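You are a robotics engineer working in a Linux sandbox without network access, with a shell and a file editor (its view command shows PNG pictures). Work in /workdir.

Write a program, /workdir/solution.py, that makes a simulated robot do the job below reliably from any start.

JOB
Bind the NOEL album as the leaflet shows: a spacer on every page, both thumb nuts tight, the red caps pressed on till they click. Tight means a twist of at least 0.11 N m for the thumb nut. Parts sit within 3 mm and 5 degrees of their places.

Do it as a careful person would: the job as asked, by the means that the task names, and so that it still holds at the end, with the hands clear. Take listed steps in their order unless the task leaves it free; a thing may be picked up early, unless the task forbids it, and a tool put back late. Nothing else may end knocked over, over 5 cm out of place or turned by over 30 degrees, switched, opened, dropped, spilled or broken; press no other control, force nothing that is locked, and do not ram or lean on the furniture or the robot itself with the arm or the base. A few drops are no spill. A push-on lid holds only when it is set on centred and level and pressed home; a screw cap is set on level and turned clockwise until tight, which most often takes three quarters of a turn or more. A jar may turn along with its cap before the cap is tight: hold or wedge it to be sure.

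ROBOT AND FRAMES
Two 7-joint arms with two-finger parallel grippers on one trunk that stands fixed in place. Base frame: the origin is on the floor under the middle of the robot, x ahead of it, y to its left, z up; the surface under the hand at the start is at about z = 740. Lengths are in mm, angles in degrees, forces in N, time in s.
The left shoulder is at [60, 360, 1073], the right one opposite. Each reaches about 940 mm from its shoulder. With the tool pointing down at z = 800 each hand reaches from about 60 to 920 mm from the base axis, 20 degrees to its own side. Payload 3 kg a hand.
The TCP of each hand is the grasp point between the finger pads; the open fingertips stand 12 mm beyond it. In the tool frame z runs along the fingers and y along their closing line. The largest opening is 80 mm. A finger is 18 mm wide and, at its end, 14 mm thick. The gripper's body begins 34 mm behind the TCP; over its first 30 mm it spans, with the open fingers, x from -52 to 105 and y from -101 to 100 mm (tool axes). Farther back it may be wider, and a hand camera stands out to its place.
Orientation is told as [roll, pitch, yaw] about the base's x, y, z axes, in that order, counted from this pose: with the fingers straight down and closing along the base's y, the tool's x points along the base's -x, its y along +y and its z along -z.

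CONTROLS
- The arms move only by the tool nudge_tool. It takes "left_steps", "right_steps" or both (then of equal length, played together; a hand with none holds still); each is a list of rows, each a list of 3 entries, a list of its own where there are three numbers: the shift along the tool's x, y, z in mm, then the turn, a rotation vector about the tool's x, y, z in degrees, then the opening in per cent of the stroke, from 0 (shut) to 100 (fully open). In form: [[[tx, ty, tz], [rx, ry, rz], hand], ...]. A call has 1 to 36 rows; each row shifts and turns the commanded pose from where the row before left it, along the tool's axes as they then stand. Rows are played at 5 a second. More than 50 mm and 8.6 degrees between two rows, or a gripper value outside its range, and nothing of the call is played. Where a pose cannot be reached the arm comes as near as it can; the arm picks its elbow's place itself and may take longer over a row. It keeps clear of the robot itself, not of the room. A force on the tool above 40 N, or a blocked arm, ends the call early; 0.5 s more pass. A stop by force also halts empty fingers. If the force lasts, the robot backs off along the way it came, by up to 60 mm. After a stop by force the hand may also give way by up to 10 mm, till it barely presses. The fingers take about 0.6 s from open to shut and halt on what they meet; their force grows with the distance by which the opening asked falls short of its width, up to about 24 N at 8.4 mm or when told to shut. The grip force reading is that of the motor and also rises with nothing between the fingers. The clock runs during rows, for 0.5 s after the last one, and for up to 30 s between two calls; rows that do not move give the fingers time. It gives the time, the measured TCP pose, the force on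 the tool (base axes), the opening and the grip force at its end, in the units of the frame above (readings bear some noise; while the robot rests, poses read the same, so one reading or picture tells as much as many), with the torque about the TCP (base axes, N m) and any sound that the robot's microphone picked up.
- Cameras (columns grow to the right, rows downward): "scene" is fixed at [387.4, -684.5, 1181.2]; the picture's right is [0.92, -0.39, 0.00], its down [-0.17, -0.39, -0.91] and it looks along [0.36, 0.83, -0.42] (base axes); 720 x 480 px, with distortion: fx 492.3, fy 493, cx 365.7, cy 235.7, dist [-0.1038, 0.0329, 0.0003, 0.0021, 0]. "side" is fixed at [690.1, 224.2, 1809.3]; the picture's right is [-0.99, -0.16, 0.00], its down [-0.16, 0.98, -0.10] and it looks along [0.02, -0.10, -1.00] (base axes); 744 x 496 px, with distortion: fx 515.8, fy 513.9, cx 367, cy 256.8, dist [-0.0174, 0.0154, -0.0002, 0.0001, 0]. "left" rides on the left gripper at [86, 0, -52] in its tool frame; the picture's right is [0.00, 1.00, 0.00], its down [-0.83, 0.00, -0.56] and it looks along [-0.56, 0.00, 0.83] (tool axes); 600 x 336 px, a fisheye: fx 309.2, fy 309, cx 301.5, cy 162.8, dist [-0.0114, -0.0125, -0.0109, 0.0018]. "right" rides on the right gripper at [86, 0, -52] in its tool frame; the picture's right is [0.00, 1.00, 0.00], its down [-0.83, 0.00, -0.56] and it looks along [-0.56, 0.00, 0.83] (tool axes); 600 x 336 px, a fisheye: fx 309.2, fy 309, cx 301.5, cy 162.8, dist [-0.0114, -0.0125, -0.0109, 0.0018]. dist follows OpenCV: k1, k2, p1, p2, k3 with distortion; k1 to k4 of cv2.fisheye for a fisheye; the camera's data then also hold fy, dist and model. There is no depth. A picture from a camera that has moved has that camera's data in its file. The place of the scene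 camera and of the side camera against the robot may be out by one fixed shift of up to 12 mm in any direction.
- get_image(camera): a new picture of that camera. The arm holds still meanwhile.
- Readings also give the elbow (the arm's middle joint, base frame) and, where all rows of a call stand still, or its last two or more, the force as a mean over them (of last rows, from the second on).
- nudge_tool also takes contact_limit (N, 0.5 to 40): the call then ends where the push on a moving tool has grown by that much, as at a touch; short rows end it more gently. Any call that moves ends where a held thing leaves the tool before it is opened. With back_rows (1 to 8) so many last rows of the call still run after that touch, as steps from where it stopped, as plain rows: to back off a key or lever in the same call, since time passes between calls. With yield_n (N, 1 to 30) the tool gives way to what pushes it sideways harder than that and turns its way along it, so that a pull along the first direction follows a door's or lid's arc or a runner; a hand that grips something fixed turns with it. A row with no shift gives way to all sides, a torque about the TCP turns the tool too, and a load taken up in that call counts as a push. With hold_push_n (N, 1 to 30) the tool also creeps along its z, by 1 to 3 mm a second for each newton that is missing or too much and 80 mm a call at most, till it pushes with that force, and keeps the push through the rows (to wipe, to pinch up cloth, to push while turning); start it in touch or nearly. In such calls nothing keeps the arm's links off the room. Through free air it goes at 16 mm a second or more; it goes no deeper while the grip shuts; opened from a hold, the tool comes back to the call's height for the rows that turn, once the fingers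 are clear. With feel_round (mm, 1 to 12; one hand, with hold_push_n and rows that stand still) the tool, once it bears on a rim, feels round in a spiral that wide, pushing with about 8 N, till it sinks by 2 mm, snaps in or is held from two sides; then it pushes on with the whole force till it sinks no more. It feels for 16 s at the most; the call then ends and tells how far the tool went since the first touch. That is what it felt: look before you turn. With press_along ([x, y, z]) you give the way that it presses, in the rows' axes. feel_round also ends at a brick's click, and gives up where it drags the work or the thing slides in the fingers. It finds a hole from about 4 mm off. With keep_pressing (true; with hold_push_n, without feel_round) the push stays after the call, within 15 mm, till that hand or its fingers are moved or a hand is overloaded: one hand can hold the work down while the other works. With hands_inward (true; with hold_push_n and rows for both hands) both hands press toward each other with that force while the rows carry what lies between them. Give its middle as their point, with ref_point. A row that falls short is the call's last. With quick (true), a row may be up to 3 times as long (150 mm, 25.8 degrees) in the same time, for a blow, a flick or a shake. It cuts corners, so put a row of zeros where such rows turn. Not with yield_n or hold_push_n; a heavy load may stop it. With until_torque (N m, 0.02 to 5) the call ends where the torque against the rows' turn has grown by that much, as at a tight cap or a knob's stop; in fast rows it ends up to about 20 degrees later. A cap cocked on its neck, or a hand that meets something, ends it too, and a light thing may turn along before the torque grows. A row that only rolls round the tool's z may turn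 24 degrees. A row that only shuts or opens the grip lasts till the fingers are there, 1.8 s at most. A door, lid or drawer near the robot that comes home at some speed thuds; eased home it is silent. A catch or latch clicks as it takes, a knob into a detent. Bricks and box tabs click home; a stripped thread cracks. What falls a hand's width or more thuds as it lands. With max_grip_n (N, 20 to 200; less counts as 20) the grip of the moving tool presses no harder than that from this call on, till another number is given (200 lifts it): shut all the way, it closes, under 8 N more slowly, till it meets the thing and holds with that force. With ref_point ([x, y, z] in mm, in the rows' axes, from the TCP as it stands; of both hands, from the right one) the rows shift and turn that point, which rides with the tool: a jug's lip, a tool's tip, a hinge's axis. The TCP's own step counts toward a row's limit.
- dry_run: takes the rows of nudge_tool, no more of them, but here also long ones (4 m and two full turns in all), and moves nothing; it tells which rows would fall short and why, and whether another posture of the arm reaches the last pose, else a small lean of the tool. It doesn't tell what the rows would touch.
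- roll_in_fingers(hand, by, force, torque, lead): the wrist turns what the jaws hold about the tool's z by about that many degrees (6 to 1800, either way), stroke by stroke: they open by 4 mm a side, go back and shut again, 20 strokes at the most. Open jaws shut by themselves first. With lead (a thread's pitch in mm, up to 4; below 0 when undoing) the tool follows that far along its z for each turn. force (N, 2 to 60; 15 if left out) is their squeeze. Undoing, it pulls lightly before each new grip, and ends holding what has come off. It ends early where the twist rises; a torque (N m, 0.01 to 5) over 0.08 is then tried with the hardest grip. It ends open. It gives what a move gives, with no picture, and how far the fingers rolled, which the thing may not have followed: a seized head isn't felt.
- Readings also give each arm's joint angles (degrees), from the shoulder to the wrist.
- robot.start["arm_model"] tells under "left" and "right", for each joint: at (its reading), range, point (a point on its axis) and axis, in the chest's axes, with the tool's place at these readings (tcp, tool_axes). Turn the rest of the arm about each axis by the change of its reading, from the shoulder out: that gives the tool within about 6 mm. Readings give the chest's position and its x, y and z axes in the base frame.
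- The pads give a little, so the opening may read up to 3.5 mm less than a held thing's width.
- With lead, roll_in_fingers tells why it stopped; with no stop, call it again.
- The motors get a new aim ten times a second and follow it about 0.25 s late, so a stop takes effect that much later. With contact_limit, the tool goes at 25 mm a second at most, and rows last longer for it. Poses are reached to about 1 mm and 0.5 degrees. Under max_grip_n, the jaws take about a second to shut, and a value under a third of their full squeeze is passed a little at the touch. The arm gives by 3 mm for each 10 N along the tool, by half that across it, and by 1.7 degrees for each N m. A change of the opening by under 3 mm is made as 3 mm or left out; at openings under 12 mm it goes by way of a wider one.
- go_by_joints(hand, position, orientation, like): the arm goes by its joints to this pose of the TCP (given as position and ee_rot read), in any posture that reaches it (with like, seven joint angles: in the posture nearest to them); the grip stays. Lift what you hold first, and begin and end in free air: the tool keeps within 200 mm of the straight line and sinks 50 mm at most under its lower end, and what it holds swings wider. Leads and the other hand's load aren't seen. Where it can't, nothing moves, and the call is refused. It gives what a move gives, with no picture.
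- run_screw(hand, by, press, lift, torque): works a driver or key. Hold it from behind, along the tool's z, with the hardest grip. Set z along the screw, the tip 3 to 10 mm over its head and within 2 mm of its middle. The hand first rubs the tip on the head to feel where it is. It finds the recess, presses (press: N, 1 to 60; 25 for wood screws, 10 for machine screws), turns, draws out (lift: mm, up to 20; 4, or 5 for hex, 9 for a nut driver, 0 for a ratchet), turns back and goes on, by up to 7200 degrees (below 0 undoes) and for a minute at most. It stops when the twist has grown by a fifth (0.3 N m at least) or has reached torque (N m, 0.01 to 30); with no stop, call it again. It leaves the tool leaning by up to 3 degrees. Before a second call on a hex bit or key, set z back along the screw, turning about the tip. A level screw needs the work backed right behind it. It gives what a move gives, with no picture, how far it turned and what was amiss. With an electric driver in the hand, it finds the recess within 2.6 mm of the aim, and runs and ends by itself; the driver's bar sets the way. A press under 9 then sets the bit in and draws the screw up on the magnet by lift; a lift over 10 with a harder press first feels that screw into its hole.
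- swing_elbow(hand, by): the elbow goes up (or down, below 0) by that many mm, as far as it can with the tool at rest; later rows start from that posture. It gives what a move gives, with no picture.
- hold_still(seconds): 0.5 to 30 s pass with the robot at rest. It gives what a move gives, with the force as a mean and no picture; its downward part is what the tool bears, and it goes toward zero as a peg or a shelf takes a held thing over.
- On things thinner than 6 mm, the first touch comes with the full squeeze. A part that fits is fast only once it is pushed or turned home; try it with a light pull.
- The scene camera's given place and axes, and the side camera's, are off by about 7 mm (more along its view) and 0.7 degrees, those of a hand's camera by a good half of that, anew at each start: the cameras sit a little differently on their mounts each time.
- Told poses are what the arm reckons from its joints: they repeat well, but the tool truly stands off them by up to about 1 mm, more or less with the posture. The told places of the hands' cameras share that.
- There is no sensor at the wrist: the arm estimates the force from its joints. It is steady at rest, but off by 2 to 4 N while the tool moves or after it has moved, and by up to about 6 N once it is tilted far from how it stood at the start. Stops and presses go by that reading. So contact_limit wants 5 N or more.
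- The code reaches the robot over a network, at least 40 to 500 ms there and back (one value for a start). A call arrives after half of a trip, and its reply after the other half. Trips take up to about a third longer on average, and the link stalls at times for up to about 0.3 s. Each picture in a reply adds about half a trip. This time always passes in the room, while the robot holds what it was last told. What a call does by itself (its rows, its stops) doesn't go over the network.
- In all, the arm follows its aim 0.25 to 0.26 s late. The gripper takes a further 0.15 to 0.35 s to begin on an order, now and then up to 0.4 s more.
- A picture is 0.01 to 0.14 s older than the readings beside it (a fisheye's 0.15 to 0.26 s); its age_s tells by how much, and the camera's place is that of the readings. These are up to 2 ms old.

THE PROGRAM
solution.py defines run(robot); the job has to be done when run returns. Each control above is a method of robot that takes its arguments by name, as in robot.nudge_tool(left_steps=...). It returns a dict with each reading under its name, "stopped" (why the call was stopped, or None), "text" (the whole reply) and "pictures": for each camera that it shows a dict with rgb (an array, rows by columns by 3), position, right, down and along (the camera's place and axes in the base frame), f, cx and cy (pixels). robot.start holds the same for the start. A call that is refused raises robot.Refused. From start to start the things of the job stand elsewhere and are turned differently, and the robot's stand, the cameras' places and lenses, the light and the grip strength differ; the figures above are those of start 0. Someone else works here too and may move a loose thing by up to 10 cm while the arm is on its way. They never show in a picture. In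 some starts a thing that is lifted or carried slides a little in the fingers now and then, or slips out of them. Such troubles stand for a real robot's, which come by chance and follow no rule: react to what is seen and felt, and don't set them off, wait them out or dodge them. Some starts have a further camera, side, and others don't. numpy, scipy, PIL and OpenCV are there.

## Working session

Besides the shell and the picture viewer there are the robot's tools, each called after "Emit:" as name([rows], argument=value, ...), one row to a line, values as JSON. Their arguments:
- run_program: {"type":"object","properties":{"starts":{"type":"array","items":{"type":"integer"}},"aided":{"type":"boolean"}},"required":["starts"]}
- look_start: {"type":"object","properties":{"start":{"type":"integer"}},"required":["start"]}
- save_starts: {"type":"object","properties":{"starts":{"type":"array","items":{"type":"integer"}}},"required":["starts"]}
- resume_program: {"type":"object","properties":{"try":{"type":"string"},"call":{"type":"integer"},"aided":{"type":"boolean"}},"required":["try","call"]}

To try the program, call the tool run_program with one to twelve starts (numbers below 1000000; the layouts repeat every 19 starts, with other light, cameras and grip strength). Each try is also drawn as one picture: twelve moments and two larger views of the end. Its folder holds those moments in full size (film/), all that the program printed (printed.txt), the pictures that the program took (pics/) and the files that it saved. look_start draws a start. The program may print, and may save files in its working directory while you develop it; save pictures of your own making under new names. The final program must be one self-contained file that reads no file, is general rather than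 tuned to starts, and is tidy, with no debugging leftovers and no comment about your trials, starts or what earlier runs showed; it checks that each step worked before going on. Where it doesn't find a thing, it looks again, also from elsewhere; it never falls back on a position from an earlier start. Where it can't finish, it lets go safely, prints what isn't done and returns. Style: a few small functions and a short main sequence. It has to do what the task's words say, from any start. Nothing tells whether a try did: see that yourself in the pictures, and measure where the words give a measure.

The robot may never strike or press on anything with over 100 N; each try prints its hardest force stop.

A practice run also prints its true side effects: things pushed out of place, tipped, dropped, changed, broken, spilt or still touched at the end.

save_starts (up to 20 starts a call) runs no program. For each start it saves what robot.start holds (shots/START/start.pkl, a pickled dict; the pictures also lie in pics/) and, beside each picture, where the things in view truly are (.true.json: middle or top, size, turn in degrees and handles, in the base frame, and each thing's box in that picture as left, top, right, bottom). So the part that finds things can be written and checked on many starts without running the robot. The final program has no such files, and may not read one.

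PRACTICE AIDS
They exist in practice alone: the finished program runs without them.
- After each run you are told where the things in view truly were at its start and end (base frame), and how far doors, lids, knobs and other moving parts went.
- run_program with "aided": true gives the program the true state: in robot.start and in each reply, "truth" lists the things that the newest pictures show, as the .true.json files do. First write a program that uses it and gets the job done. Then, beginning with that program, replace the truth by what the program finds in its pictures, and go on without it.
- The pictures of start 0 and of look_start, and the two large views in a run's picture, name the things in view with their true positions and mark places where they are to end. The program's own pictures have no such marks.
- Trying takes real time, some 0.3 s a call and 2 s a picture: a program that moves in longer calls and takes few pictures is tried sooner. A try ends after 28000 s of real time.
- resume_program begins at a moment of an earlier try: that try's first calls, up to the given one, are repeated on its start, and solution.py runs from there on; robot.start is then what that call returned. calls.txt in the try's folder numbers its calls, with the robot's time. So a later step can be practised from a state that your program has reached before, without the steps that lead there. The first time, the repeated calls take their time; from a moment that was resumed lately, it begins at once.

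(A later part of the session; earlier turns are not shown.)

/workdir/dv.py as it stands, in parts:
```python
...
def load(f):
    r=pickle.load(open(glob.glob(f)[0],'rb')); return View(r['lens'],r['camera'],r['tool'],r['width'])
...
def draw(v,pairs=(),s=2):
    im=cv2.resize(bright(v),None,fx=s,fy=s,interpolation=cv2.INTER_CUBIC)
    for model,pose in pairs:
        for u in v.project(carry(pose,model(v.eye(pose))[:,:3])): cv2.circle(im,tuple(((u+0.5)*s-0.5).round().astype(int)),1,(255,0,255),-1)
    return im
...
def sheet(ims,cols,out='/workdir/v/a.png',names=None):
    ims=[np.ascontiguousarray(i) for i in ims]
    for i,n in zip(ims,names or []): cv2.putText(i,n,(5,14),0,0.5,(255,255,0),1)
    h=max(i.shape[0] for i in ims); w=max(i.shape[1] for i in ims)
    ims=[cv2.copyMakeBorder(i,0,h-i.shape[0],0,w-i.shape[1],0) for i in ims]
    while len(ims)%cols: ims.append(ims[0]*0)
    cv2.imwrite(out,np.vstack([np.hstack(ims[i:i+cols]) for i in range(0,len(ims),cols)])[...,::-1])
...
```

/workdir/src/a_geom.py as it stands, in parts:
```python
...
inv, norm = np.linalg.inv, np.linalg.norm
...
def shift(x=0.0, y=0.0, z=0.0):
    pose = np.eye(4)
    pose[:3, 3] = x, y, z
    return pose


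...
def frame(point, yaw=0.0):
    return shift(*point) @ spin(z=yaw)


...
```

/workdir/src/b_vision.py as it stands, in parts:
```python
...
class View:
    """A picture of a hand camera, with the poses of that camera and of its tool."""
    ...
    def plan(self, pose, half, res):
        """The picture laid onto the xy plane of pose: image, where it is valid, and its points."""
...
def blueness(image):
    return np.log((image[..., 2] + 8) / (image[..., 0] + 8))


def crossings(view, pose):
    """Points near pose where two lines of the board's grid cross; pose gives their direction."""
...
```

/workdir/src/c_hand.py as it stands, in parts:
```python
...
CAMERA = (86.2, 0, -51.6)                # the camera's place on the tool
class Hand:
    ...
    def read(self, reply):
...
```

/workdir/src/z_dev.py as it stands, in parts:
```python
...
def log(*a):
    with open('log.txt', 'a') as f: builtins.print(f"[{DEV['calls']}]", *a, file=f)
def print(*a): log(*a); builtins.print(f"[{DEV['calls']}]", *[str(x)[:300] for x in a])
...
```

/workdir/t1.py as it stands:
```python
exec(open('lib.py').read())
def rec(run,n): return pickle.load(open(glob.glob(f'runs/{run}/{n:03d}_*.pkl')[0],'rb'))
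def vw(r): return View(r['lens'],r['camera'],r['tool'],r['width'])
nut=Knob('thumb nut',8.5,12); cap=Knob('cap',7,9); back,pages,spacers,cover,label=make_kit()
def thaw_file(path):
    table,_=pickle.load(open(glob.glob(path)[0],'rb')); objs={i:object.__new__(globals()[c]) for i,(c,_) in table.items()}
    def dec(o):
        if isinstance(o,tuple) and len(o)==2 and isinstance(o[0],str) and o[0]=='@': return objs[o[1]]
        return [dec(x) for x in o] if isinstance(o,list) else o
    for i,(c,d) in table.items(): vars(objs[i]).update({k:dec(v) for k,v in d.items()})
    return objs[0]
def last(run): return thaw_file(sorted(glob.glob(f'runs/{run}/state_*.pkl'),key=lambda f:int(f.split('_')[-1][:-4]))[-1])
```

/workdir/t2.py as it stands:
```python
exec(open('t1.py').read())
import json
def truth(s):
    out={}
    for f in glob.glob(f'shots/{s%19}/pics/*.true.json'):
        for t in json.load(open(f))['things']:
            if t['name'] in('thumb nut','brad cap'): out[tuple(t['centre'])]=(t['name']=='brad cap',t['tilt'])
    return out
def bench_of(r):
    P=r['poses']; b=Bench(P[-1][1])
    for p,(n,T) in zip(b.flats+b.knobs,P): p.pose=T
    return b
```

```bash
cd /workdir && for s in 0 4 5 6 7 9 11 13 15 16 17; do echo "start $s: $(grep measure_seated runs/015_start$s/log.txt | sed -E 's/.*#([0-9]+) measure_seated \[ *([-0-9.]+) +([-0-9.]+) +([-0-9.]+).*\] ([0-9.]+)/#\1:\4(\5)/' | tr '\n' ' ')"; done; ls runs/015_start16 | head -40
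```

```text
start 0: #20:1.36(0.75) #25:0.35(0.71) #38:0.59(0.71) #43:-0.37(0.63) #53:0.18(0.76) #58:4.43(0.39) #65:1.37(0.6) #73:-0.74(0.76) #78:-1.08(0.6) 
start 4: #20:1.63(0.72) #25:0.28(0.66) #33:0.76(0.71) #38:-0.38(0.66) #43:-0.24(0.72) #48:-0.59(0.63) #56:-0.66(0.77) #61:-1.29(0.56) 
start 5: #20:2.6(0.73) 
start 6: #37:0.93(0.73) #42:0.47(0.69) #50:0.26(0.74) #55:-0.27(0.68) #60:0.03(0.76) #65:-0.62(0.64) #73:-0.71(0.78) #78:-1.25(0.64) 
start 7: #20:0.89(0.76) #25:0.18(0.72) #38:0.16(0.74) #43:-0.41(0.58) #53:0.33(0.75) #58:-0.51(0.62) #66:-0.8(0.8) #71:-1.03(0.57) 
start 9: #20:1.56(0.71) #27:0.48(0.73) #40:0.72(0.71) #47:-0.05(0.63) #52:0.17(0.73) #57:-0.98(0.72) #65:-0.65(0.76) #70:-2.12(0.53) #114:-1.11(0.8) 
start 11: #20:0.61(0.77) #25:0.54(0.68) #33:0.42(0.75) #38:0.13(0.74) #43:0.31(0.74) #48:-0.32(0.63) #56:-0.93(0.82) #61:-0.43(0.64) 
start 13: #20:1.17(0.73) #25:0.89(0.75) #33:0.85(0.73) #38:0.19(0.7) #43:0.48(0.74) #48:-0.72(0.79) #56:-0.33(0.81) #61:-1.57(0.65) #110:-0.62(0.78) 
start 15: #20:0.95(0.76) #25:0.78(0.78) #33:0.12(0.73) #38:0.11(0.62) #43:0.02(0.74) #48:-0.82(0.64) #56:-0.96(0.79) #61:-1.66(0.57) #105:-0.27(0.85) 
start 16: #20:0.96(0.74) #25:0.48(0.65) #34:4.37(0.77) #40:4.7(0.77) #46:4.51(0.77) #52:4.82(0.74) #58:4.48(0.77) #64:4.88(0.75) #70:4.36(0.77) #76:4.49(0.75) 
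start 17: #20:1.65(0.7) #25:0.79(0.65) #33:0.44(0.72) #38:0.27(0.64) #43:2.96(0.48) #50:0.04(0.72) #55:-0.9(0.64) #63:-0.74(0.76) #68:-1.74(0.54) #109:-0.52(0.75) 
006_overview.pkl
007_overview.pkl
013_overview.pkl
014_overview.pkl
015_find_posts.pkl
016_inspect.pkl
017_pick.pkl
018_hover.pkl
019_thread.pkl
020_thread.pkl
021_inspect.pkl
022_pick.pkl
023_hover.pkl
024_thread.pkl
025_thread.pkl
026_inspect.pkl
027_pick.pkl
028_put.pkl
029_inspect.pkl
030_inspect.pkl
031_pick.pkl
032_hover.pkl
033_thread.pkl
034_thread.pkl
035_overview.pkl
036_inspect.pkl
037_pick.pkl
038_hover.pkl
039_thread.pkl
040_thread.pkl
041_overview.pkl
042_inspect.pkl
043_pick.pkl
044_hover.pkl
045_thread.pkl
046_thread.pkl
047_overview.pkl
048_inspect.pkl
049_pick.pkl
050_hover.pkl
```

```bash
cd /workdir && python3 dv.py 015_start16 3 0.8 25 26 28 30 33 34
```

```text
(no output)
```

View /workdir/v/a.png

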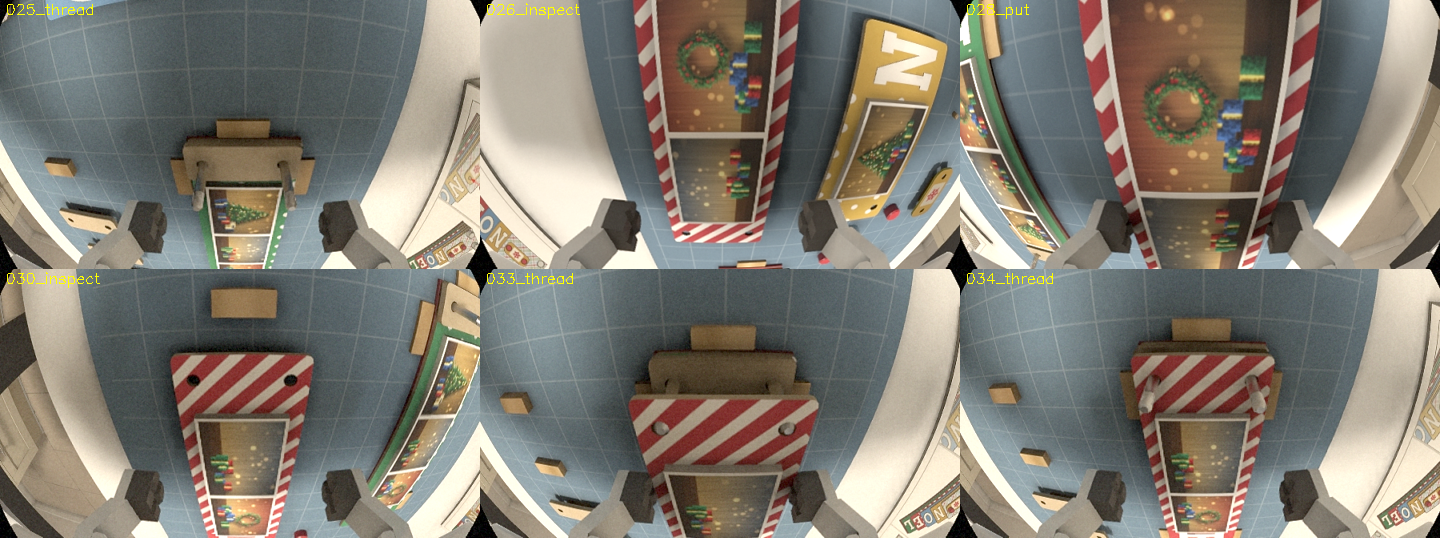

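```bash
cd /workdir && for s in 0 4 5 6 7 9 11 13 15 16 17; do echo "start $s: $(grep 'find_posts' runs/015_start$s/log.txt | tail -1| cut -c1-90)"; done; cat > t4.py <<'E'
exec(open('t2.py').read())
ims=[];names=[]
for run,n in (('015_start0',57),('015_start0',58),('015_start0',65),('015_start17',42),('015_start17',43),('015_start5',20)):
    r=rec(run,n); v=vw(r); im=draw(v,(),1.3)[60:330,200:600]; ims.append(im); names.append(f'{run} {n}')
sheet(ims,3,names=names)
E
python3 t4.py; sed -n '/#53/,/#66/p' runs/015_start0/log.txt | cut -c1-150
```

```text
start 0: [32]   #15 find_posts [-1.34  1.34 -1.4  -0.04 -0.19 -0.27] 0.78
start 4: [32]   #15 find_posts [ 0.35 -0.37 -0.63 -0.04 -0.2  -0.35] 0.75
start 5: [32]   #15 find_posts [-0.04  1.6  -1.25 -0.02 -0.14 -0.85] 0.78
start 6: [70]   #32 find_posts [ 0.86  0.34 -1.08 -0.08 -0.12 -0.1 ] 0.77
start 7: [32]   #15 find_posts [-3.46  0.65 -0.66 -0.06 -0.33 -0.19] 0.77
start 9: [32]   #15 find_posts [ 2.72 -1.87 -1.28 -0.1  -0.06 -0.  ] 0.74
start 11: [32]   #15 find_posts [-6.95 -0.4  -0.24  0.02 -0.23 -0.2 ] 0.79
start 13: [32]   #15 find_posts [-1.99 -1.67 -1.02 -0.1  -0.28  0.36] 0.79
start 15: [32]   #15 find_posts [-1.78  0.4  -0.64 -0.03 -0.19 -0.21] 0.79
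start 16: [32]   #15 find_posts [ 0.85  1.35 -1.85 -0.11 -0.17  0.13] 0.77
start 17: [32]   #15 find_posts [-0.84 -0.74 -1.08 -0.   -0.15 -0.25] 0.76
[168]   #53 measure_seated [-0.19  0.31  0.18 -0.12  0.17  0.11] 0.76
[168] stack spacer left t=325.4 real=328
[170]   #54 measure_flat [-0.97  1.14  0.96 -0.01 -0.03  0.05] 0.95
[170] pick spacer left 
[175]   #55 measure_held_flat [-0.31  0.41 -0.1  -0.04 -0.07 -0.01] 0.88
[175] thread spacer back cover left 
[177]   #56 measure_held_flat [-0.13  0.08  0.04 -0.05  0.29 -0.1 ] 0.81
[177]   #56 follow_album [-0.19 -0.53  0.06  0.    0.   -0.02] 0.75
[184]   #57 measure_held_flat [ 0.34 -0.13 -0.23  0.   -0.46 -0.14] 0.78
[185]   stop stopped in row 5 (left hand): the force on the tool changed by as much as was asked; the commanded pose now li
[188]   #58 measure_seated [ 1.37 -0.37  4.43 -0.07 -0.01  0.06] 0.39
[188] Mishap: the spacer does not lie in its seat
[188] recover left 
[192]   #59 follow_board [ 0.05  0.31 -0.26  0.01 -0.03  0.01] 0.97
[192]   follow_board [749.7  135.84 746.     0.     0.   -90.13]
[192] stack spacer left t=366.1 real=375
[194]   #60 measure_flat [-0.36 -5.58  0.13 -0.03  0.07 -0.11] 0.38
[194]   #60 measure_flat [-5.16 -0.11 -3.62  4.25  2.   -2.48] 0.52
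[194]   #60 measure_flat [-7.83 -0.07 -0.58  3.12  2.65  3.02] 0.52
[194]   #60 measure_flat [-4.87 -1.5  -1.39 -1.06  0.3  -1.29] 0.45
[194]   #60 measure_flat [ 5.21 -1.55  2.24  1.33 -1.51  0.12] 0.36
[194]   #60 measure_flat [-1.59 -5.19  1.49  0.23  1.08  0.06] 0.4
[194]   #60 measure_flat [ 2.03  2.37  3.41 -2.35 -1.36  4.17] 0.38
[194]   #60 measure_flat [-0.37  0.24  4.2   5.39 -0.19 -1.65] 0.68
[194]   #60 measure_flat [-0.25  0.56  4.02 -0.44 -0.35 -0.49] 0.68
[194]   #60 measure_flat [-0.17  0.83  3.84 -6.28 -0.3   0.82] 0.68
[194]   #60 measure_flat [-0.75  5.48 -4.45  0.79  1.99  0.78] 0.42
[196]   #61 measure_flat [0.13 0.5  0.32 0.07 0.09 0.3 ] 0.7
[196] pick spacer left 
[201]   #62 measure_held_flat [ 1.42 -0.73 -0.21  0.55 -0.17 -0.25] 0.86
[201] thread spacer back cover left 
[203]   #63 measure_held_flat [-0.63 -0.03  0.45 -0.    0.31  0.03] 0.82
[203]   #63 follow_album [ 0.11  0.36  0.08 -0.    0.   -0.01] 0.8
[207]   #64 measure_held_flat [ 1.04  0.04 -0.77  0.09 -0.59 -0.02] 0.7
[211]   #65 measure_seated [-1.99  0.85  1.37  0.02  0.13  0.04] 0.6
[211] stack page N left t=396.4 real=410
[213]   #66 measure_flat [-1.38  1.28  0.06  0.01  0.23 -0.26] 0.85
```

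View /workdir/v/a.png

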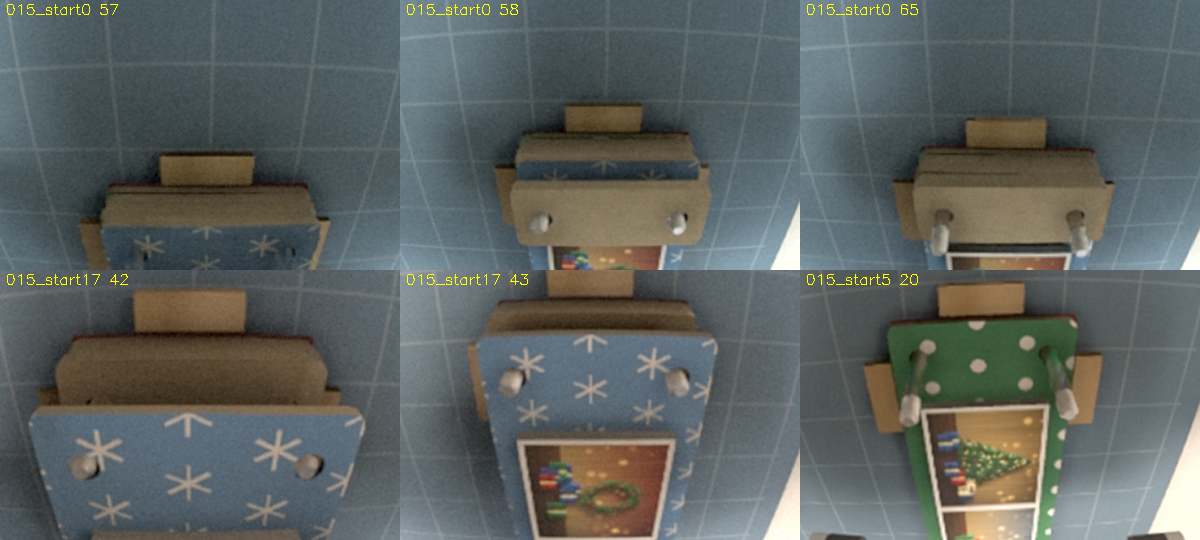

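```bash
cd /workdir && sed -n '/#39/,/#50/p' runs/015_start17/log.txt | cut -c1-150 | grep -v "#45 measure_flat"; grep -h -B3 -A2 "stop " runs/015_start*/log.txt | grep -A1 -B2 "stop " | grep -c measure_seated; for s in 0 4 5 6 7 9 11 13 15 16 17; do grep -A1 "stop " runs/015_start$s/log.txt | grep -B1 measure_seated | cut -c1-100 | sed "s/^/$s /"; done; sed -n '180,189p' runs/015_start0/calls.txt | cut -c1-250
```

```text
[124]   #39 measure_flat [ 0.92 -0.34 -0.75  0.05  0.19  0.01] 0.77
[124] pick page O left 
[129]   #40 measure_held_flat [ 0.59  1.34  0.16  0.57 -0.65 -0.32] 0.73
[129] thread page O back cover left 
[131]   #41 measure_held_flat [ 0.01 -0.12  0.08  0.27 -0.21 -0.11] 0.71
[131]   #41 follow_album [-0.02  0.56 -0.19 -0.   -0.   -0.03] 0.66
[134]   #42 measure_held_flat [ 0.08 -0.04  0.18  0.35 -0.13  0.26] 0.69
[135]   stop stopped in row 4 (left hand): the force on the tool changed by as much as was asked; the commanded pose now li
[138]   #43 measure_seated [-2.13 -2.28  2.96 -0.02  0.54  1.22] 0.48
[138] Mishap: the page O does not lie in its seat
[138] recover left 
[142]   #44 follow_board [-0.67 -0.94 -0.51  0.02 -0.04 -0.15] 0.91
[142]   follow_board [749.28  36.47 746.     0.     0.   -89.99]
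[142] stack page O left t=284.0 real=289
[146]   #46 measure_flat [-0.09  0.03  0.05 -0.04 -0.39 -0.05] 0.72
[146] pick page O left 
[151]   #47 measure_held_flat [ 0.36  0.16 -0.42  0.04 -0.52 -0.09] 0.72
[151] thread page O back cover left 
[153]   #48 measure_held_flat [ 0.09 -0.02 -0.12  0.35 -0.01  0.24] 0.74
[153]   #48 follow_album [-0.09  0.32  0.17 -0.    0.    0.04] 0.74
[156]   #49 measure_held_flat [-0.09 -0.07  0.14  0.3   0.14  0.05] 0.71
[160]   #50 measure_seated [-0.87 -0.05  0.04  0.03 -0.06 -0.19] 0.72
9
0 [133]   stop stopped in row 5 (left hand): the force on the tool changed by as much as was asked; th
0 [136]   #43 measure_seated [-0.24 -0.08 -0.37  0.28 -0.08 -0.37] 0.63
0 --
0 [185]   stop stopped in row 5 (left hand): the force on the tool changed by as much as was asked; th
0 [188]   #58 measure_seated [ 1.37 -0.37  4.43 -0.07 -0.01  0.06] 0.39
4 [120]   stop stopped in row 6 (left hand): the force on the tool changed by as much as was asked; th
4 [123]   #38 measure_seated [ 0.25  0.99 -0.38 -0.   -0.12 -0.01] 0.66
5 [49]   stop stopped in row 5 (left hand): the force on the tool changed by as much as was asked; the
5 [52]   #20 measure_seated [-1.34 -0.5   2.6   0.01  0.4  -0.08] 0.73
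7 [136]   stop stopped in row 5 (left hand): the force on the tool changed by as much as was asked; th
7 [139]   #43 measure_seated [ 1.06 -0.16 -0.41  0.16 -0.09 -0.21] 0.58
15 [68]   stop stopped in row 4 (left hand): the force on the tool changed by as much as was asked; the
15 [71]   #25 measure_seated [-0.91 -0.24  0.78  0.03 -0.09 -0.03] 0.78
16 [221]   stop stopped in row 7 (left hand): the force on the tool changed by as much as was asked; th
16 [224]   #64 measure_seated [ 0.57 -0.64  4.88 -0.07  0.9  -0.01] 0.75
17 [49]   stop stopped in row 6 (left hand): the force on the tool changed by as much as was asked; the
17 [52]   #20 measure_seated [-0.63  0.16  1.65  0.09 -0.13  0.02] 0.7
17 --
17 [135]   stop stopped in row 4 (left hand): the force on the tool changed by as much as was asked; th
17 [138]   #43 measure_seated [-2.13 -2.28  2.96 -0.02  0.54  1.22] 0.48
180 345.4 s nudge_tool
181 346.7 s nudge_tool
182 348.0 s nudge_tool
183 350.5 s nudge_tool
184 350.8 s get_image
185 353.1 s nudge_tool
186 354.7 s nudge_tool
187 356.9 s nudge_tool
188 357.2 s get_image
189 359.1 s nudge_tool
```

```bash
cd /workdir && ls runs/015_start2/pics | head -30; cut -c1-150 runs/015_start2/log.txt | head -20; python3 - <<'E'
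import cv2,glob,numpy as np
fs=sorted(glob.glob('/workdir/runs/015_start2/pics/*left.png'))[:7]
ims=[cv2.resize(cv2.imread(f),None,fx=0.7,fy=0.7) for f in fs[:6]]
cv2.imwrite('/workdir/v/a.png',np.vstack([np.hstack(ims[:3]),np.hstack(ims[3:6])])); print(fs)
E
```

```text
000_left.json
000_left.png
000_right.json
000_right.png
000_scene.json
000_scene.png
000_side.json
000_side.png
004_right.json
004_right.png
006_right.json
006_right.png
009_right.json
009_right.png
011_right.json
011_right.png
014_right.json
014_right.png
016_right.json
016_right.png
019_right.json
019_right.png
023_left.json
023_left.png
026_left.json
026_left.png
028_left.json
028_left.png
031_left.json
031_left.png
[0] survey t=None real=0
[26] Mishap: the left camera could not be calibrated
[26] recover left 
[30]   #13 follow_board [11.73 -4.78  0.62 -0.03  0.04 -0.2 ] 0.84
[30]   follow_board [749.23 128.27 746.     0.     0.   -90.16]
[30] survey left t=49.4 real=41
[56] Mishap: the left camera could not be calibrated
[56] recover left 
[60]   #26 follow_board [11.67 -4.89  0.63 -0.03  0.04 -0.14] 0.83
[60]   follow_board [749.1  128.34 746.     0.     0.   -90.19]
[60] survey left t=103.1 real=81
[86] Mishap: the left camera could not be calibrated
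[86] recover left 
[90]   #39 follow_board [11.53 -5.09  0.64 -0.03  0.05 -0.12] 0.84
[90]   follow_board [748.9  128.48 746.     0.     0.   -90.2 ]
[90] survey left t=156.4 real=120
[116] Mishap: the left camera could not be calibrated
[116] recover left 
[120]   #52 follow_board [11.8  -4.99  0.66 -0.03  0.06 -0.23] 0.8
[120]   follow_board [749.02 128.19 746.     0.     0.   -90.15]
['/workdir/runs/015_start2/pics/000_left.png', '/workdir/runs/015_start2/pics/023_left.png', '/workdir/runs/015_start2/pics/026_left.png', '/workdir/runs/015_start2/pics/028_left.png', '/workdir/runs/015_start2/pics/031_left.png', '/workdir/runs/015_start2/pics/033_left.png', '/workdir/runs/015_start2/pics/038_left.png']
```

View /workdir/v/a.png

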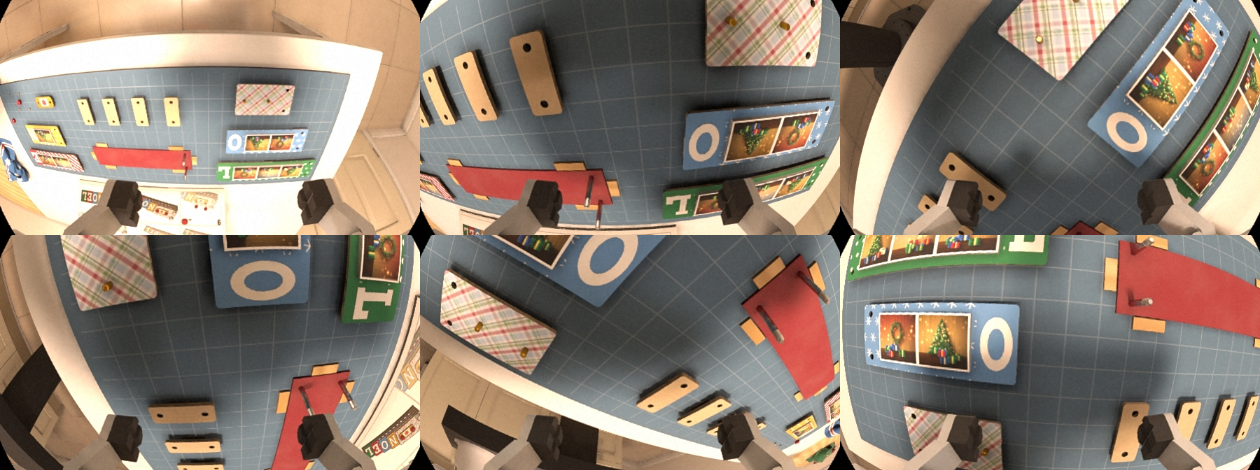

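```bash
cd /workdir && cat runs/015_start2/pics/023_left.json | head -c 700; echo; cat > t4.py <<'E'
exec(open('t2.py').read())
def pic(f):
    j=json.load(open(f[:-4]+'.json')); j['rgb']=cv2.imread(f)[...,::-1]; return j
def view_of(f,width=80):
    p=pic(f); cam=shift(*p['position']); cam[:3,:3]=Rotation.from_matrix(np.c_[p['right'],p['down'],p['along']]).as_matrix()
    m=shift(*CAMERA); m[:3,:3]=Rotation.from_matrix(np.c_[[0,1,0],[-.83,0,-.56],[-.56,0,.83]]).as_matrix()
    return View(p,cam,cam@inv(m),width)
if __name__=='__main__':
  for run in sorted(glob.glob('runs/015_*')):
    out=[]
    for side in('right','left'):
        for f in sorted(glob.glob(f'{run}/pics/*{side}.png'))[1:6]:
            v=view_of(f); s=int(run.split('start')[1]); y0={0:135,2:135,5:-15}.get(s,35)
            spot=frame((715,y0+(150 if side=='left' else -150),746),-90)
            pts=crossings(v,spot); im,valid,_=v.plan(spot,(110,110),1); b=blueness(cv2.blur(im,(5,5)))[valid]
            out.append('%d(%.2f)'%(len(pts),np.median(b)))
    print(run[5:],' '.join(out))
E
python3 t4.py
```

```text
{"position": [633.2, 297.9, 882.2], "right": [0.1057, 0.9944, -0.0048], "down": [0.8235, -0.0848, 0.5608], "along": [0.5573, -0.0631, -0.8279], "f": 309.2, "cx": 301.5, "cy": 162.8, "fy": 309.0, "dist": [-0.0114, -0.0125, -0.0109, 0.0018], "model": "fisheye", "age_s": 0.203}
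015_start0 35(0.27) 32(0.25) 38(0.28) 35(0.28) 29(0.29) 53(0.28) 58(0.29) 50(0.28) 54(0.27) 49(0.30)
015_start11 50(0.15) 40(0.14) 49(0.17) 43(0.16) 43(0.17) 40(0.20) 43(0.20) 45(0.19) 38(0.19) 41(0.22)
015_start13 50(0.19) 50(0.18) 54(0.20) 39(0.20) 51(0.21) 51(0.21) 49(0.21) 57(0.20) 41(0.19) 50(0.22)
015_start15 38(0.16) 36(0.17) 41(0.19) 31(0.18) 29(0.19) 52(0.17) 49(0.18) 48(0.16) 46(0.17) 40(0.19)
015_start16 33(0.18) 31(0.16) 40(0.20) 33(0.20) 34(0.20) 49(0.15) 55(0.16) 59(0.14) 48(0.14) 56(0.17)
015_start17 35(0.13) 25(0.11) 29(0.14) 27(0.14) 27(0.14) 51(0.15) 56(0.16) 49(0.14) 43(0.14) 54(0.16)
015_start2 38(0.13) 27(0.10) 34(0.15) 29(0.15) 29(0.15) 6(0.02) 1(0.03) 4(0.03) 1(0.01) 5(0.04)
015_start4 30(0.13) 26(0.12) 32(0.15) 29(0.15) 32(0.15) 35(0.17) 35(0.19) 37(0.17) 34(0.18) 40(0.20)
015_start5 33(0.17) 31(0.16) 42(0.18) 30(0.18) 27(0.18) 27(0.10) 38(0.12) 32(0.10) 28(0.11) 31(0.13)
015_start6 30(0.13) 26(0.12) 31(0.15) 27(0.15) 35(0.16) 57(0.20) 53(0.21) 51(0.19) 54(0.19) 62(0.22)
015_start7 36(0.16) 31(0.15) 40(0.18) 32(0.18) 30(0.18) 35(0.16) 37(0.19) 33(0.16) 30(0.17) 31(0.19)
015_start9 34(0.13) 28(0.12) 36(0.15) 31(0.14) 31(0.15) 49(0.21) 48(0.21) 60(0.20) 40(0.19) 53(0.22)
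```

```bash
cd /workdir && ls runs/015_start4 | grep -v pkl; ls runs/015_start4/film | head -20; python3 - <<'E'
exec(open('t2.py').read())
for s in range(19):
    print(s,[(('cap' if v[0] else 'nut'),k,v[1]) for k,v in truth(s).items()])
E
```

```text
calls.txt
film
film.png
log.txt
pics
printed.txt
solution.py
00_0s.png
01_36s.png
02_69s.png
03_104s.png
04_146s.png
05_181s.png
06_254s.png
07_317s.png
08_442s.png
09_626s.png
10_695s.png
11_809s.png
0 [('nut', (692.0, -298.0, 748.0), 90), ('cap', (575.0, -187.0, 744.0), 0), ('nut', (579.0, -289.0, 746.0), 0), ('cap', (724.0, -5.0, 750.0), 0)]
1 [('nut', (687.0, -347.0, 752.0), 0), ('cap', (593.0, -280.0, 744.0), 0), ('nut', (714.0, -90.0, 752.0), 0), ('cap', (652.0, -369.0, 750.0), 0)]
2 [('nut', (588.0, -264.0, 746.0), 0), ('cap', (654.0, -179.0, 750.0), 0), ('nut', (595.0, -309.0, 746.0), 0), ('cap', (712.0, -252.0, 750.0), 0)]
3 [('nut', (779.0, -4.0, 752.0), 0), ('cap', (702.0, -226.0, 750.0), 0), ('nut', (636.0, -299.0, 746.0), 0), ('cap', (583.0, -303.0, 744.0), 0)]
4 [('nut', (575.0, -388.0, 746.0), 0), ('cap', (755.0, -320.0, 750.0), 0), ('nut', (714.0, -345.0, 752.0), 0), ('cap', (659.0, -340.0, 750.0), 0)]
5 [('nut', (575.0, -321.0, 746.0), 0), ('cap', (737.0, -408.0, 750.0), 0), ('nut', (698.0, -383.0, 752.0), 0), ('cap', (695.0, -202.0, 750.0), 0)]
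6 [('nut', (576.0, -358.0, 746.0), 0), ('cap', (745.0, -79.0, 750.0), 0), ('nut', (728.0, -413.0, 746.0), 0), ('cap', (759.0, -124.0, 750.0), 0)]
7 [('nut', (667.0, -357.0, 752.0), 0), ('cap', (579.0, -343.0, 744.0), 0), ('nut', (586.0, -380.0, 746.0), 0), ('cap', (750.0, -376.0, 750.0), 0)]
8 [('nut', (773.0, -411.0, 746.0), 0), ('cap', (667.0, -299.0, 750.0), 0), ('nut', (657.0, -355.0, 752.0), 0), ('cap', (723.0, -99.0, 750.0), 0)]
9 [('nut', (742.0, -59.0, 752.0), 0), ('cap', (728.0, -105.0, 750.0), 0), ('nut', (615.0, -291.0, 752.0), 0), ('cap', (650.0, -357.0, 750.0), 0)]
10 [('nut', (574.0, -241.0, 746.0), 0), ('cap', (731.0, 70.0, 750.0), 0), ('nut', (776.0, -313.0, 746.0), 0), ('cap', (610.0, -189.0, 750.0), 0)]
11 [('nut', (578.0, -309.0, 746.0), 0), ('cap', (744.0, -108.0, 750.0), 0), ('nut', (586.0, -380.0, 748.0), 90), ('cap', (782.0, -333.0, 750.0), 0)]
12 [('nut', (643.0, -308.0, 752.0), 0), ('cap', (817.0, -112.0, 750.0), 0), ('nut', (733.0, -56.0, 752.0), 0), ('cap', (574.0, -392.0, 744.0), 0)]
13 [('nut', (610.0, -355.0, 752.0), 0), ('cap', (676.0, -226.0, 750.0), 0), ('nut', (653.0, -381.0, 752.0), 0), ('cap', (602.0, -293.0, 750.0), 0)]
14 [('nut', (784.0, -320.0, 752.0), 0), ('cap', (580.0, -280.0, 744.0), 0), ('nut', (775.0, -67.0, 752.0), 0), ('cap', (733.0, -285.0, 750.0), 0)]
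15 [('nut', (754.0, -364.0, 752.0), 0), ('cap', (756.0, -78.0, 750.0), 0), ('nut', (674.0, -374.0, 752.0), 0), ('cap', (694.0, -114.0, 750.0), 0)]
16 [('nut', (602.0, -378.0, 752.0), 0), ('cap', (696.0, -152.0, 750.0), 0), ('nut', (730.0, -129.0, 752.0), 0), ('cap', (740.0, -90.0, 750.0), 0)]
17 [('nut', (762.0, -354.0, 752.0), 0), ('cap', (742.0, -72.0, 750.0), 0), ('nut', (703.0, -104.0, 752.0), 0), ('cap', (717.0, -412.0, 744.0), 0)]
18 [('nut', (699.0, -246.0, 752.0), 0), ('cap', (668.0, -312.0, 744.0), 0), ('nut', (583.0, -290.0, 746.0), 0), ('cap', (660.0, -238.0, 750.0), 0)]
```

```bash
cd /workdir && cat > t5.py <<'E'
exec(open('t4.py').read().split("if __name__")[0])
G={}
for run in sorted(glob.glob('runs/015_*')+glob.glob('runs/009_*')):
    out=[]
    for side in('right','left'):
        cs=[]
        for f in sorted(glob.glob(f'{run}/pics/*{side}.png'))[1:6]:
            v=view_of(f); s=int(run.split('start')[1]); y0={0:135,2:135,3:135,5:-15}.get(s,35)
            spot=frame((715,y0+(150 if side=='left' else -150),746),-90)
            im,valid,_=v.plan(spot,(110,110),2); cs.append(np.median(im[valid],0))
        c=np.median(cs,0); out.append(c); G[run[5:],side]=c
    print(run[5:],*out,*[np.log(c/c[1]) for c in out])
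pickle.dump(G,open('v/gains.pkl','wb'))
a=np.array(list(G.values())); print(a.mean(0),np.log(a/a[:,1:2]).mean(0),np.log(a/a[:,1:2]).std(0))
E
python3 t5.py
```

```text
009_start0 [81.83 85.56 88.13] [71.76 78.82 83.62] [-0.04  0.    0.03] [-0.09  0.    0.06]
009_start1 [82.65 81.04 72.68] [82.16 88.79 86.77] [ 0.02  0.   -0.11] [-0.08  0.   -0.02]
009_start11 [86.11 87.47 84.28] [78.64 77.17 79.27] [-0.02  0.   -0.04] [0.02 0.   0.03]
009_start12 [83.01 84.28 82.22] [88.31 86.83 87.99] [-0.02  0.   -0.02] [0.02 0.   0.01]
009_start14 [77.76 85.23 81.56] [62.89 69.82 69.63] [-0.09  0.   -0.04] [-0.1  0.  -0. ]
009_start3 [89.87 85.7  82.07] [82.38 88.29 93.55] [ 0.05  0.   -0.04] [-0.07  0.    0.06]
009_start5 [67.93 73.38 70.77] [86.05 91.   87.95] [-0.08  0.   -0.04] [-0.06  0.   -0.03]
009_start9 [109.21 102.64  99.9 ] [78.07 90.2  89.33] [ 0.06  0.   -0.03] [-0.14  0.   -0.01]
015_start0 [83.32 84.55 87.14] [70.96 79.01 83.6 ] [-0.01  0.    0.03] [-0.11  0.    0.06]
015_start11 [86.52 88.6  84.26] [79.23 78.18 80.11] [-0.02  0.   -0.05] [0.01 0.   0.02]
015_start13 [91.06 91.24 90.7 ] [104.56 113.43 118.1 ] [-0.    0.   -0.01] [-0.08  0.    0.04]
015_start15 [84.83 85.19 80.74] [80.73 86.03 89.54] [-0.    0.   -0.05] [-0.06  0.    0.04]
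015_start16 [70.95 73.94 69.53] [71.96 73.   72.94] [-0.04  0.   -0.06] [-0.01  0.   -0.  ]
015_start17 [86.62 87.91 80.06] [92.13 89.34 91.67] [-0.01  0.   -0.09] [0.03 0.   0.03]
015_start2 [93.72 90.62 80.98] [86.5  88.27 82.63] [ 0.03  0.   -0.11] [-0.02  0.   -0.07]
015_start4 [79.9  77.58 74.05] [69.48 66.8  69.66] [ 0.03  0.   -0.05] [0.04 0.   0.04]
015_start5 [68.12 73.68 70.91] [85.85 90.77 87.38] [-0.08  0.   -0.04] [-0.06  0.   -0.04]
015_start6 [80.68 81.39 79.4 ] [79.27 89.43 89.77] [-0.01  0.   -0.02] [-0.12  0.    0.  ]
015_start7 [85.01 85.33 82.08] [87.05 87.64 86.43] [-0.    0.   -0.04] [-0.01  0.   -0.01]
015_start9 [109.44 102.06  99.93] [78.58 90.77 89.98] [ 0.07  0.   -0.02] [-0.14  0.   -0.01]
[82.88 85.28 84.03] [-0.03  0.   -0.02] [0.06 0.   0.04]
```

```bash
cd /workdir && sed -i 's/cs.append(np.median(im\[valid\],0))/b=blueness(im[valid]); lo,hi=np.percentile(b,[60,80]); cs.append(np.median(im[valid][(b>=lo)\&(b<=hi)],0))/' t5.py && python3 t5.py
```

```text
009_start0 [ 81.45 101.78 113.22] [66.28 84.96 94.3 ] [-0.22  0.    0.11] [-0.25  0.    0.1 ]
009_start1 [77.03 85.94 89.12] [ 85.1   99.14 106.29] [-0.11  0.    0.04] [-0.15  0.    0.07]
009_start11 [81.65 94.57 99.71] [75.82 91.01 98.25] [-0.15  0.    0.05] [-0.18  0.    0.08]
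009_start12 [78.76 91.95 96.91] [ 82.9   97.1  103.79] [-0.15  0.    0.05] [-0.16  0.    0.07]
009_start14 [68.74 85.88 96.79] [69.65 80.31 84.53] [-0.22  0.    0.12] [-0.14  0.    0.05]
009_start3 [ 83.81  94.36 101.93] [ 84.68 100.34 111.15] [-0.12  0.    0.08] [-0.17  0.    0.1 ]
009_start5 [70.55 82.25 87.82] [84.76 95.27 98.68] [-0.15  0.    0.07] [-0.12  0.    0.04]
009_start9 [100.58 113.36 117.96] [ 89.17 106.15 114.43] [-0.12  0.    0.04] [-0.17  0.    0.08]
015_start0 [ 80.64 100.47 111.44] [68.62 87.75 97.36] [-0.22  0.    0.1 ] [-0.25  0.    0.1 ]
015_start11 [78.55 90.8  95.81] [76.68 92.36 99.56] [-0.14  0.    0.05] [-0.19  0.    0.08]
015_start13 [ 88.99 103.1  113.16] [107.51 125.52 137.2 ] [-0.15  0.    0.09] [-0.15  0.    0.09]
015_start15 [ 81.85  93.87 101.81] [ 83.66  96.11 104.09] [-0.14  0.    0.08] [-0.14  0.    0.08]
015_start16 [64.12 75.6  81.62] [71.23 83.69 86.89] [-0.16  0.    0.08] [-0.16  0.    0.04]
015_start17 [79.63 89.65 94.85] [ 88.91 100.78 108.76] [-0.12  0.    0.06] [-0.13  0.    0.08]
015_start2 [81.99 92.42 95.91] [91.8  96.53 96.67] [-0.12  0.    0.04] [-0.05  0.    0.  ]
015_start4 [73.33 82.19 86.02] [64.13 75.12 81.  ] [-0.11  0.    0.05] [-0.16  0.    0.08]
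015_start5 [69.94 81.58 87.21] [85.25 95.86 99.51] [-0.15  0.    0.07] [-0.12  0.    0.04]
015_start6 [74.55 85.63 89.96] [ 79.48  94.49 101.52] [-0.14  0.    0.05] [-0.17  0.    0.07]
015_start7 [ 91.34 102.81 114.02] [ 80.6   93.64 102.28] [-0.12  0.    0.1 ] [-0.15  0.    0.09]
015_start9 [101.56 114.51 119.2 ] [ 88.49 105.35 113.57] [-0.12  0.    0.04] [-0.17  0.    0.08]
[ 80.84  94.1  100.86] [-0.15  0.    0.07] [0.04 0.   0.03]
```

```bash
cd /workdir && cp -r src src_bak_015 && grep -H -E "Mishap|located" runs/015_start*/log.txt | grep -v start2/ | sed 's/runs\/015_//; s/\/log.txt//' | cut -c1-150 | head -90
```

```text
start0:[73] Mishap: stopped in row 4 (right hand): the held thing left the tool; the commanded pose is now the measured one
start0:[81]   located page E [838.81 -54.39 757.02  -0.33  -3.4  -89.81] near [ 839.11 -169.39  784.46]
start0:[144] Mishap: stopped in row 5 (left hand): the held thing left the tool; the commanded pose is now the measured one
start0:[152]   located page O [757.48 467.82 756.81  -2.59   1.17 -91.33] near [768.35 349.9  805.72]
start0:[188] Mishap: the spacer does not lie in its seat
start0:[283] Mishap: there is no way to take the thumb nut
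start0:[287] Mishap: there is no way to take the thumb nut
start0:[291] Mishap: there is no way to take the thumb nut
start0:[295] Mishap: there is no way to take the thumb nut
start0:[299] Mishap: there is no way to take the thumb nut
start0:[303] Mishap: there is no way to take the thumb nut
start0:[307] Mishap: there is no way to take the thumb nut
start0:[311] Mishap: there is no way to take the thumb nut
start11:[246]   located thumb nut [630.77  45.16 746.     0.     0.     0.  ] near [630.48   4.53 746.  ]
start11:[260] Mishap: the thumb nut slid in the fingers
start11:[427] Mishap: there is no way to take the thumb nut
start11:[431] Mishap: there is no way to take the thumb nut
start11:[435] Mishap: there is no way to take the thumb nut
start11:[439] Mishap: there is no way to take the thumb nut
start11:[443] Mishap: there is no way to take the thumb nut
start11:[447] Mishap: there is no way to take the thumb nut
start11:[451] Mishap: there is no way to take the thumb nut
start11:[455] Mishap: there is no way to take the thumb nut
start13:[234]   located thumb nut [ 655.16 -374.09  746.      0.      0.      0.  ] near [ 678.17 -228.7   746.  ]
start13:[525] Mishap: there is no way to take the cap
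start13:[529] Mishap: there is no way to take the cap
start13:[533] Mishap: there is no way to take the cap
start13:[537] Mishap: there is no way to take the cap
start13:[541] Mishap: there is no way to take the cap
start13:[545] Mishap: there is no way to take the cap
start13:[549] Mishap: there is no way to take the cap
start13:[553] Mishap: there is no way to take the cap
start16:[105] Mishap: the page E does not lie in its seat
start16:[125] Mishap: the page E does not lie in its seat
start16:[149] Mishap: the page E does not lie in its seat
start16:[174] Mishap: the page E does not lie in its seat
start16:[201] Mishap: the page E does not lie in its seat
start16:[224] Mishap: the page E does not lie in its seat
start16:[244] Mishap: the page E does not lie in its seat
start16:[271] Mishap: the page E does not lie in its seat
start17:[138] Mishap: the page O does not lie in its seat
start4:[431]   located thumb nut [849.48 150.61 746.     0.     0.     0.  ] near [804.32 422.47 746.  ]
start4:[438]   located thumb nut [850.24  93.62 746.     0.     0.     0.  ] near [849.48 150.61 746.  ]
start4:[438] Mishap: there is no way to take the thumb nut
start4:[442] Mishap: there is no way to take the thumb nut
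start4:[446] Mishap: there is no way to take the thumb nut
start4:[450] Mishap: there is no way to take the thumb nut
start4:[454] Mishap: there is no way to take the thumb nut
start4:[458] Mishap: there is no way to take the thumb nut
start4:[462] Mishap: there is no way to take the thumb nut
start4:[466] Mishap: there is no way to take the thumb nut
start5:[52] Mishap: the page L does not lie in its seat
start5:[69] Mishap: there is no way to take the page L
start5:[73] Mishap: there is no way to take the page L
start5:[77] Mishap: there is no way to take the page L
start5:[81] Mishap: there is no way to take the page L
start5:[85] Mishap: there is no way to take the page L
start5:[89] Mishap: there is no way to take the page L
start5:[93] Mishap: there is no way to take the page L
start6:[35] Mishap: the posts were not found
start6:[264]   located thumb nut [ 754.59 -278.4   746.      0.      0.      0.  ] near [ 727.5  -413.13  740.  ]
start6:[278] Mishap: there is no way to take the thumb nut
start6:[282] Mishap: there is no way to take the thumb nut
start6:[286] Mishap: there is no way to take the thumb nut
start6:[290] Mishap: there is no way to take the thumb nut
start6:[294] Mishap: there is no way to take the thumb nut
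start6:[298] Mishap: there is no way to take the thumb nut
start6:[302] Mishap: there is no way to take the thumb nut
start6:[306] Mishap: there is no way to take the thumb nut
start7:[91] Mishap: stopped in row 4 (left hand): the held thing left the tool; the commanded pose is now the measured one
start7:[99]   located page E [674.77  96.3  760.33  -0.63   2.76 -89.22] near [679.18  55.93 791.97]
start7:[147] Mishap: stopped in row 5 (left hand): the held thing left the tool; the commanded pose is now the measured one
start7:[155]   located page O [754.74 358.94 756.22  -2.8    1.9  -90.06] near [767.79 259.44 806.27]
start7:[410]   located thumb nut [ 744.29 -279.12  746.      0.      0.      0.  ] near [ 583.31 -383.68  740.  ]
start7:[416]   located thumb nut [818.   -93.06 746.     0.     0.     0.  ] near [ 744.29 -279.12  746.  ]
start7:[422]   located thumb nut [840.44 -24.99 746.     0.     0.     0.  ] near [818.   -93.06 746.  ]
start7:[422] Mishap: there is no way to take the thumb nut
start7:[426] Mishap: there is no way to take the thumb nut
start7:[430] Mishap: there is no way to take the thumb nut
start7:[434] Mishap: there is no way to take the thumb nut
start7:[438] Mishap: there is no way to take the thumb nut
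start7:[442] Mishap: there is no way to take the thumb nut
start7:[446] Mishap: there is no way to take the thumb nut
start7:[450] Mishap: there is no way to take the thumb nut
start9:[86] Mishap: stopped in row 4 (right hand): the held thing left the tool; the commanded pose is now the measured one
start9:[94]   located page E [ 839.13 -150.52  758.39    0.      0.    -89.5 ] near [ 840.45 -215.39  784.92]
```

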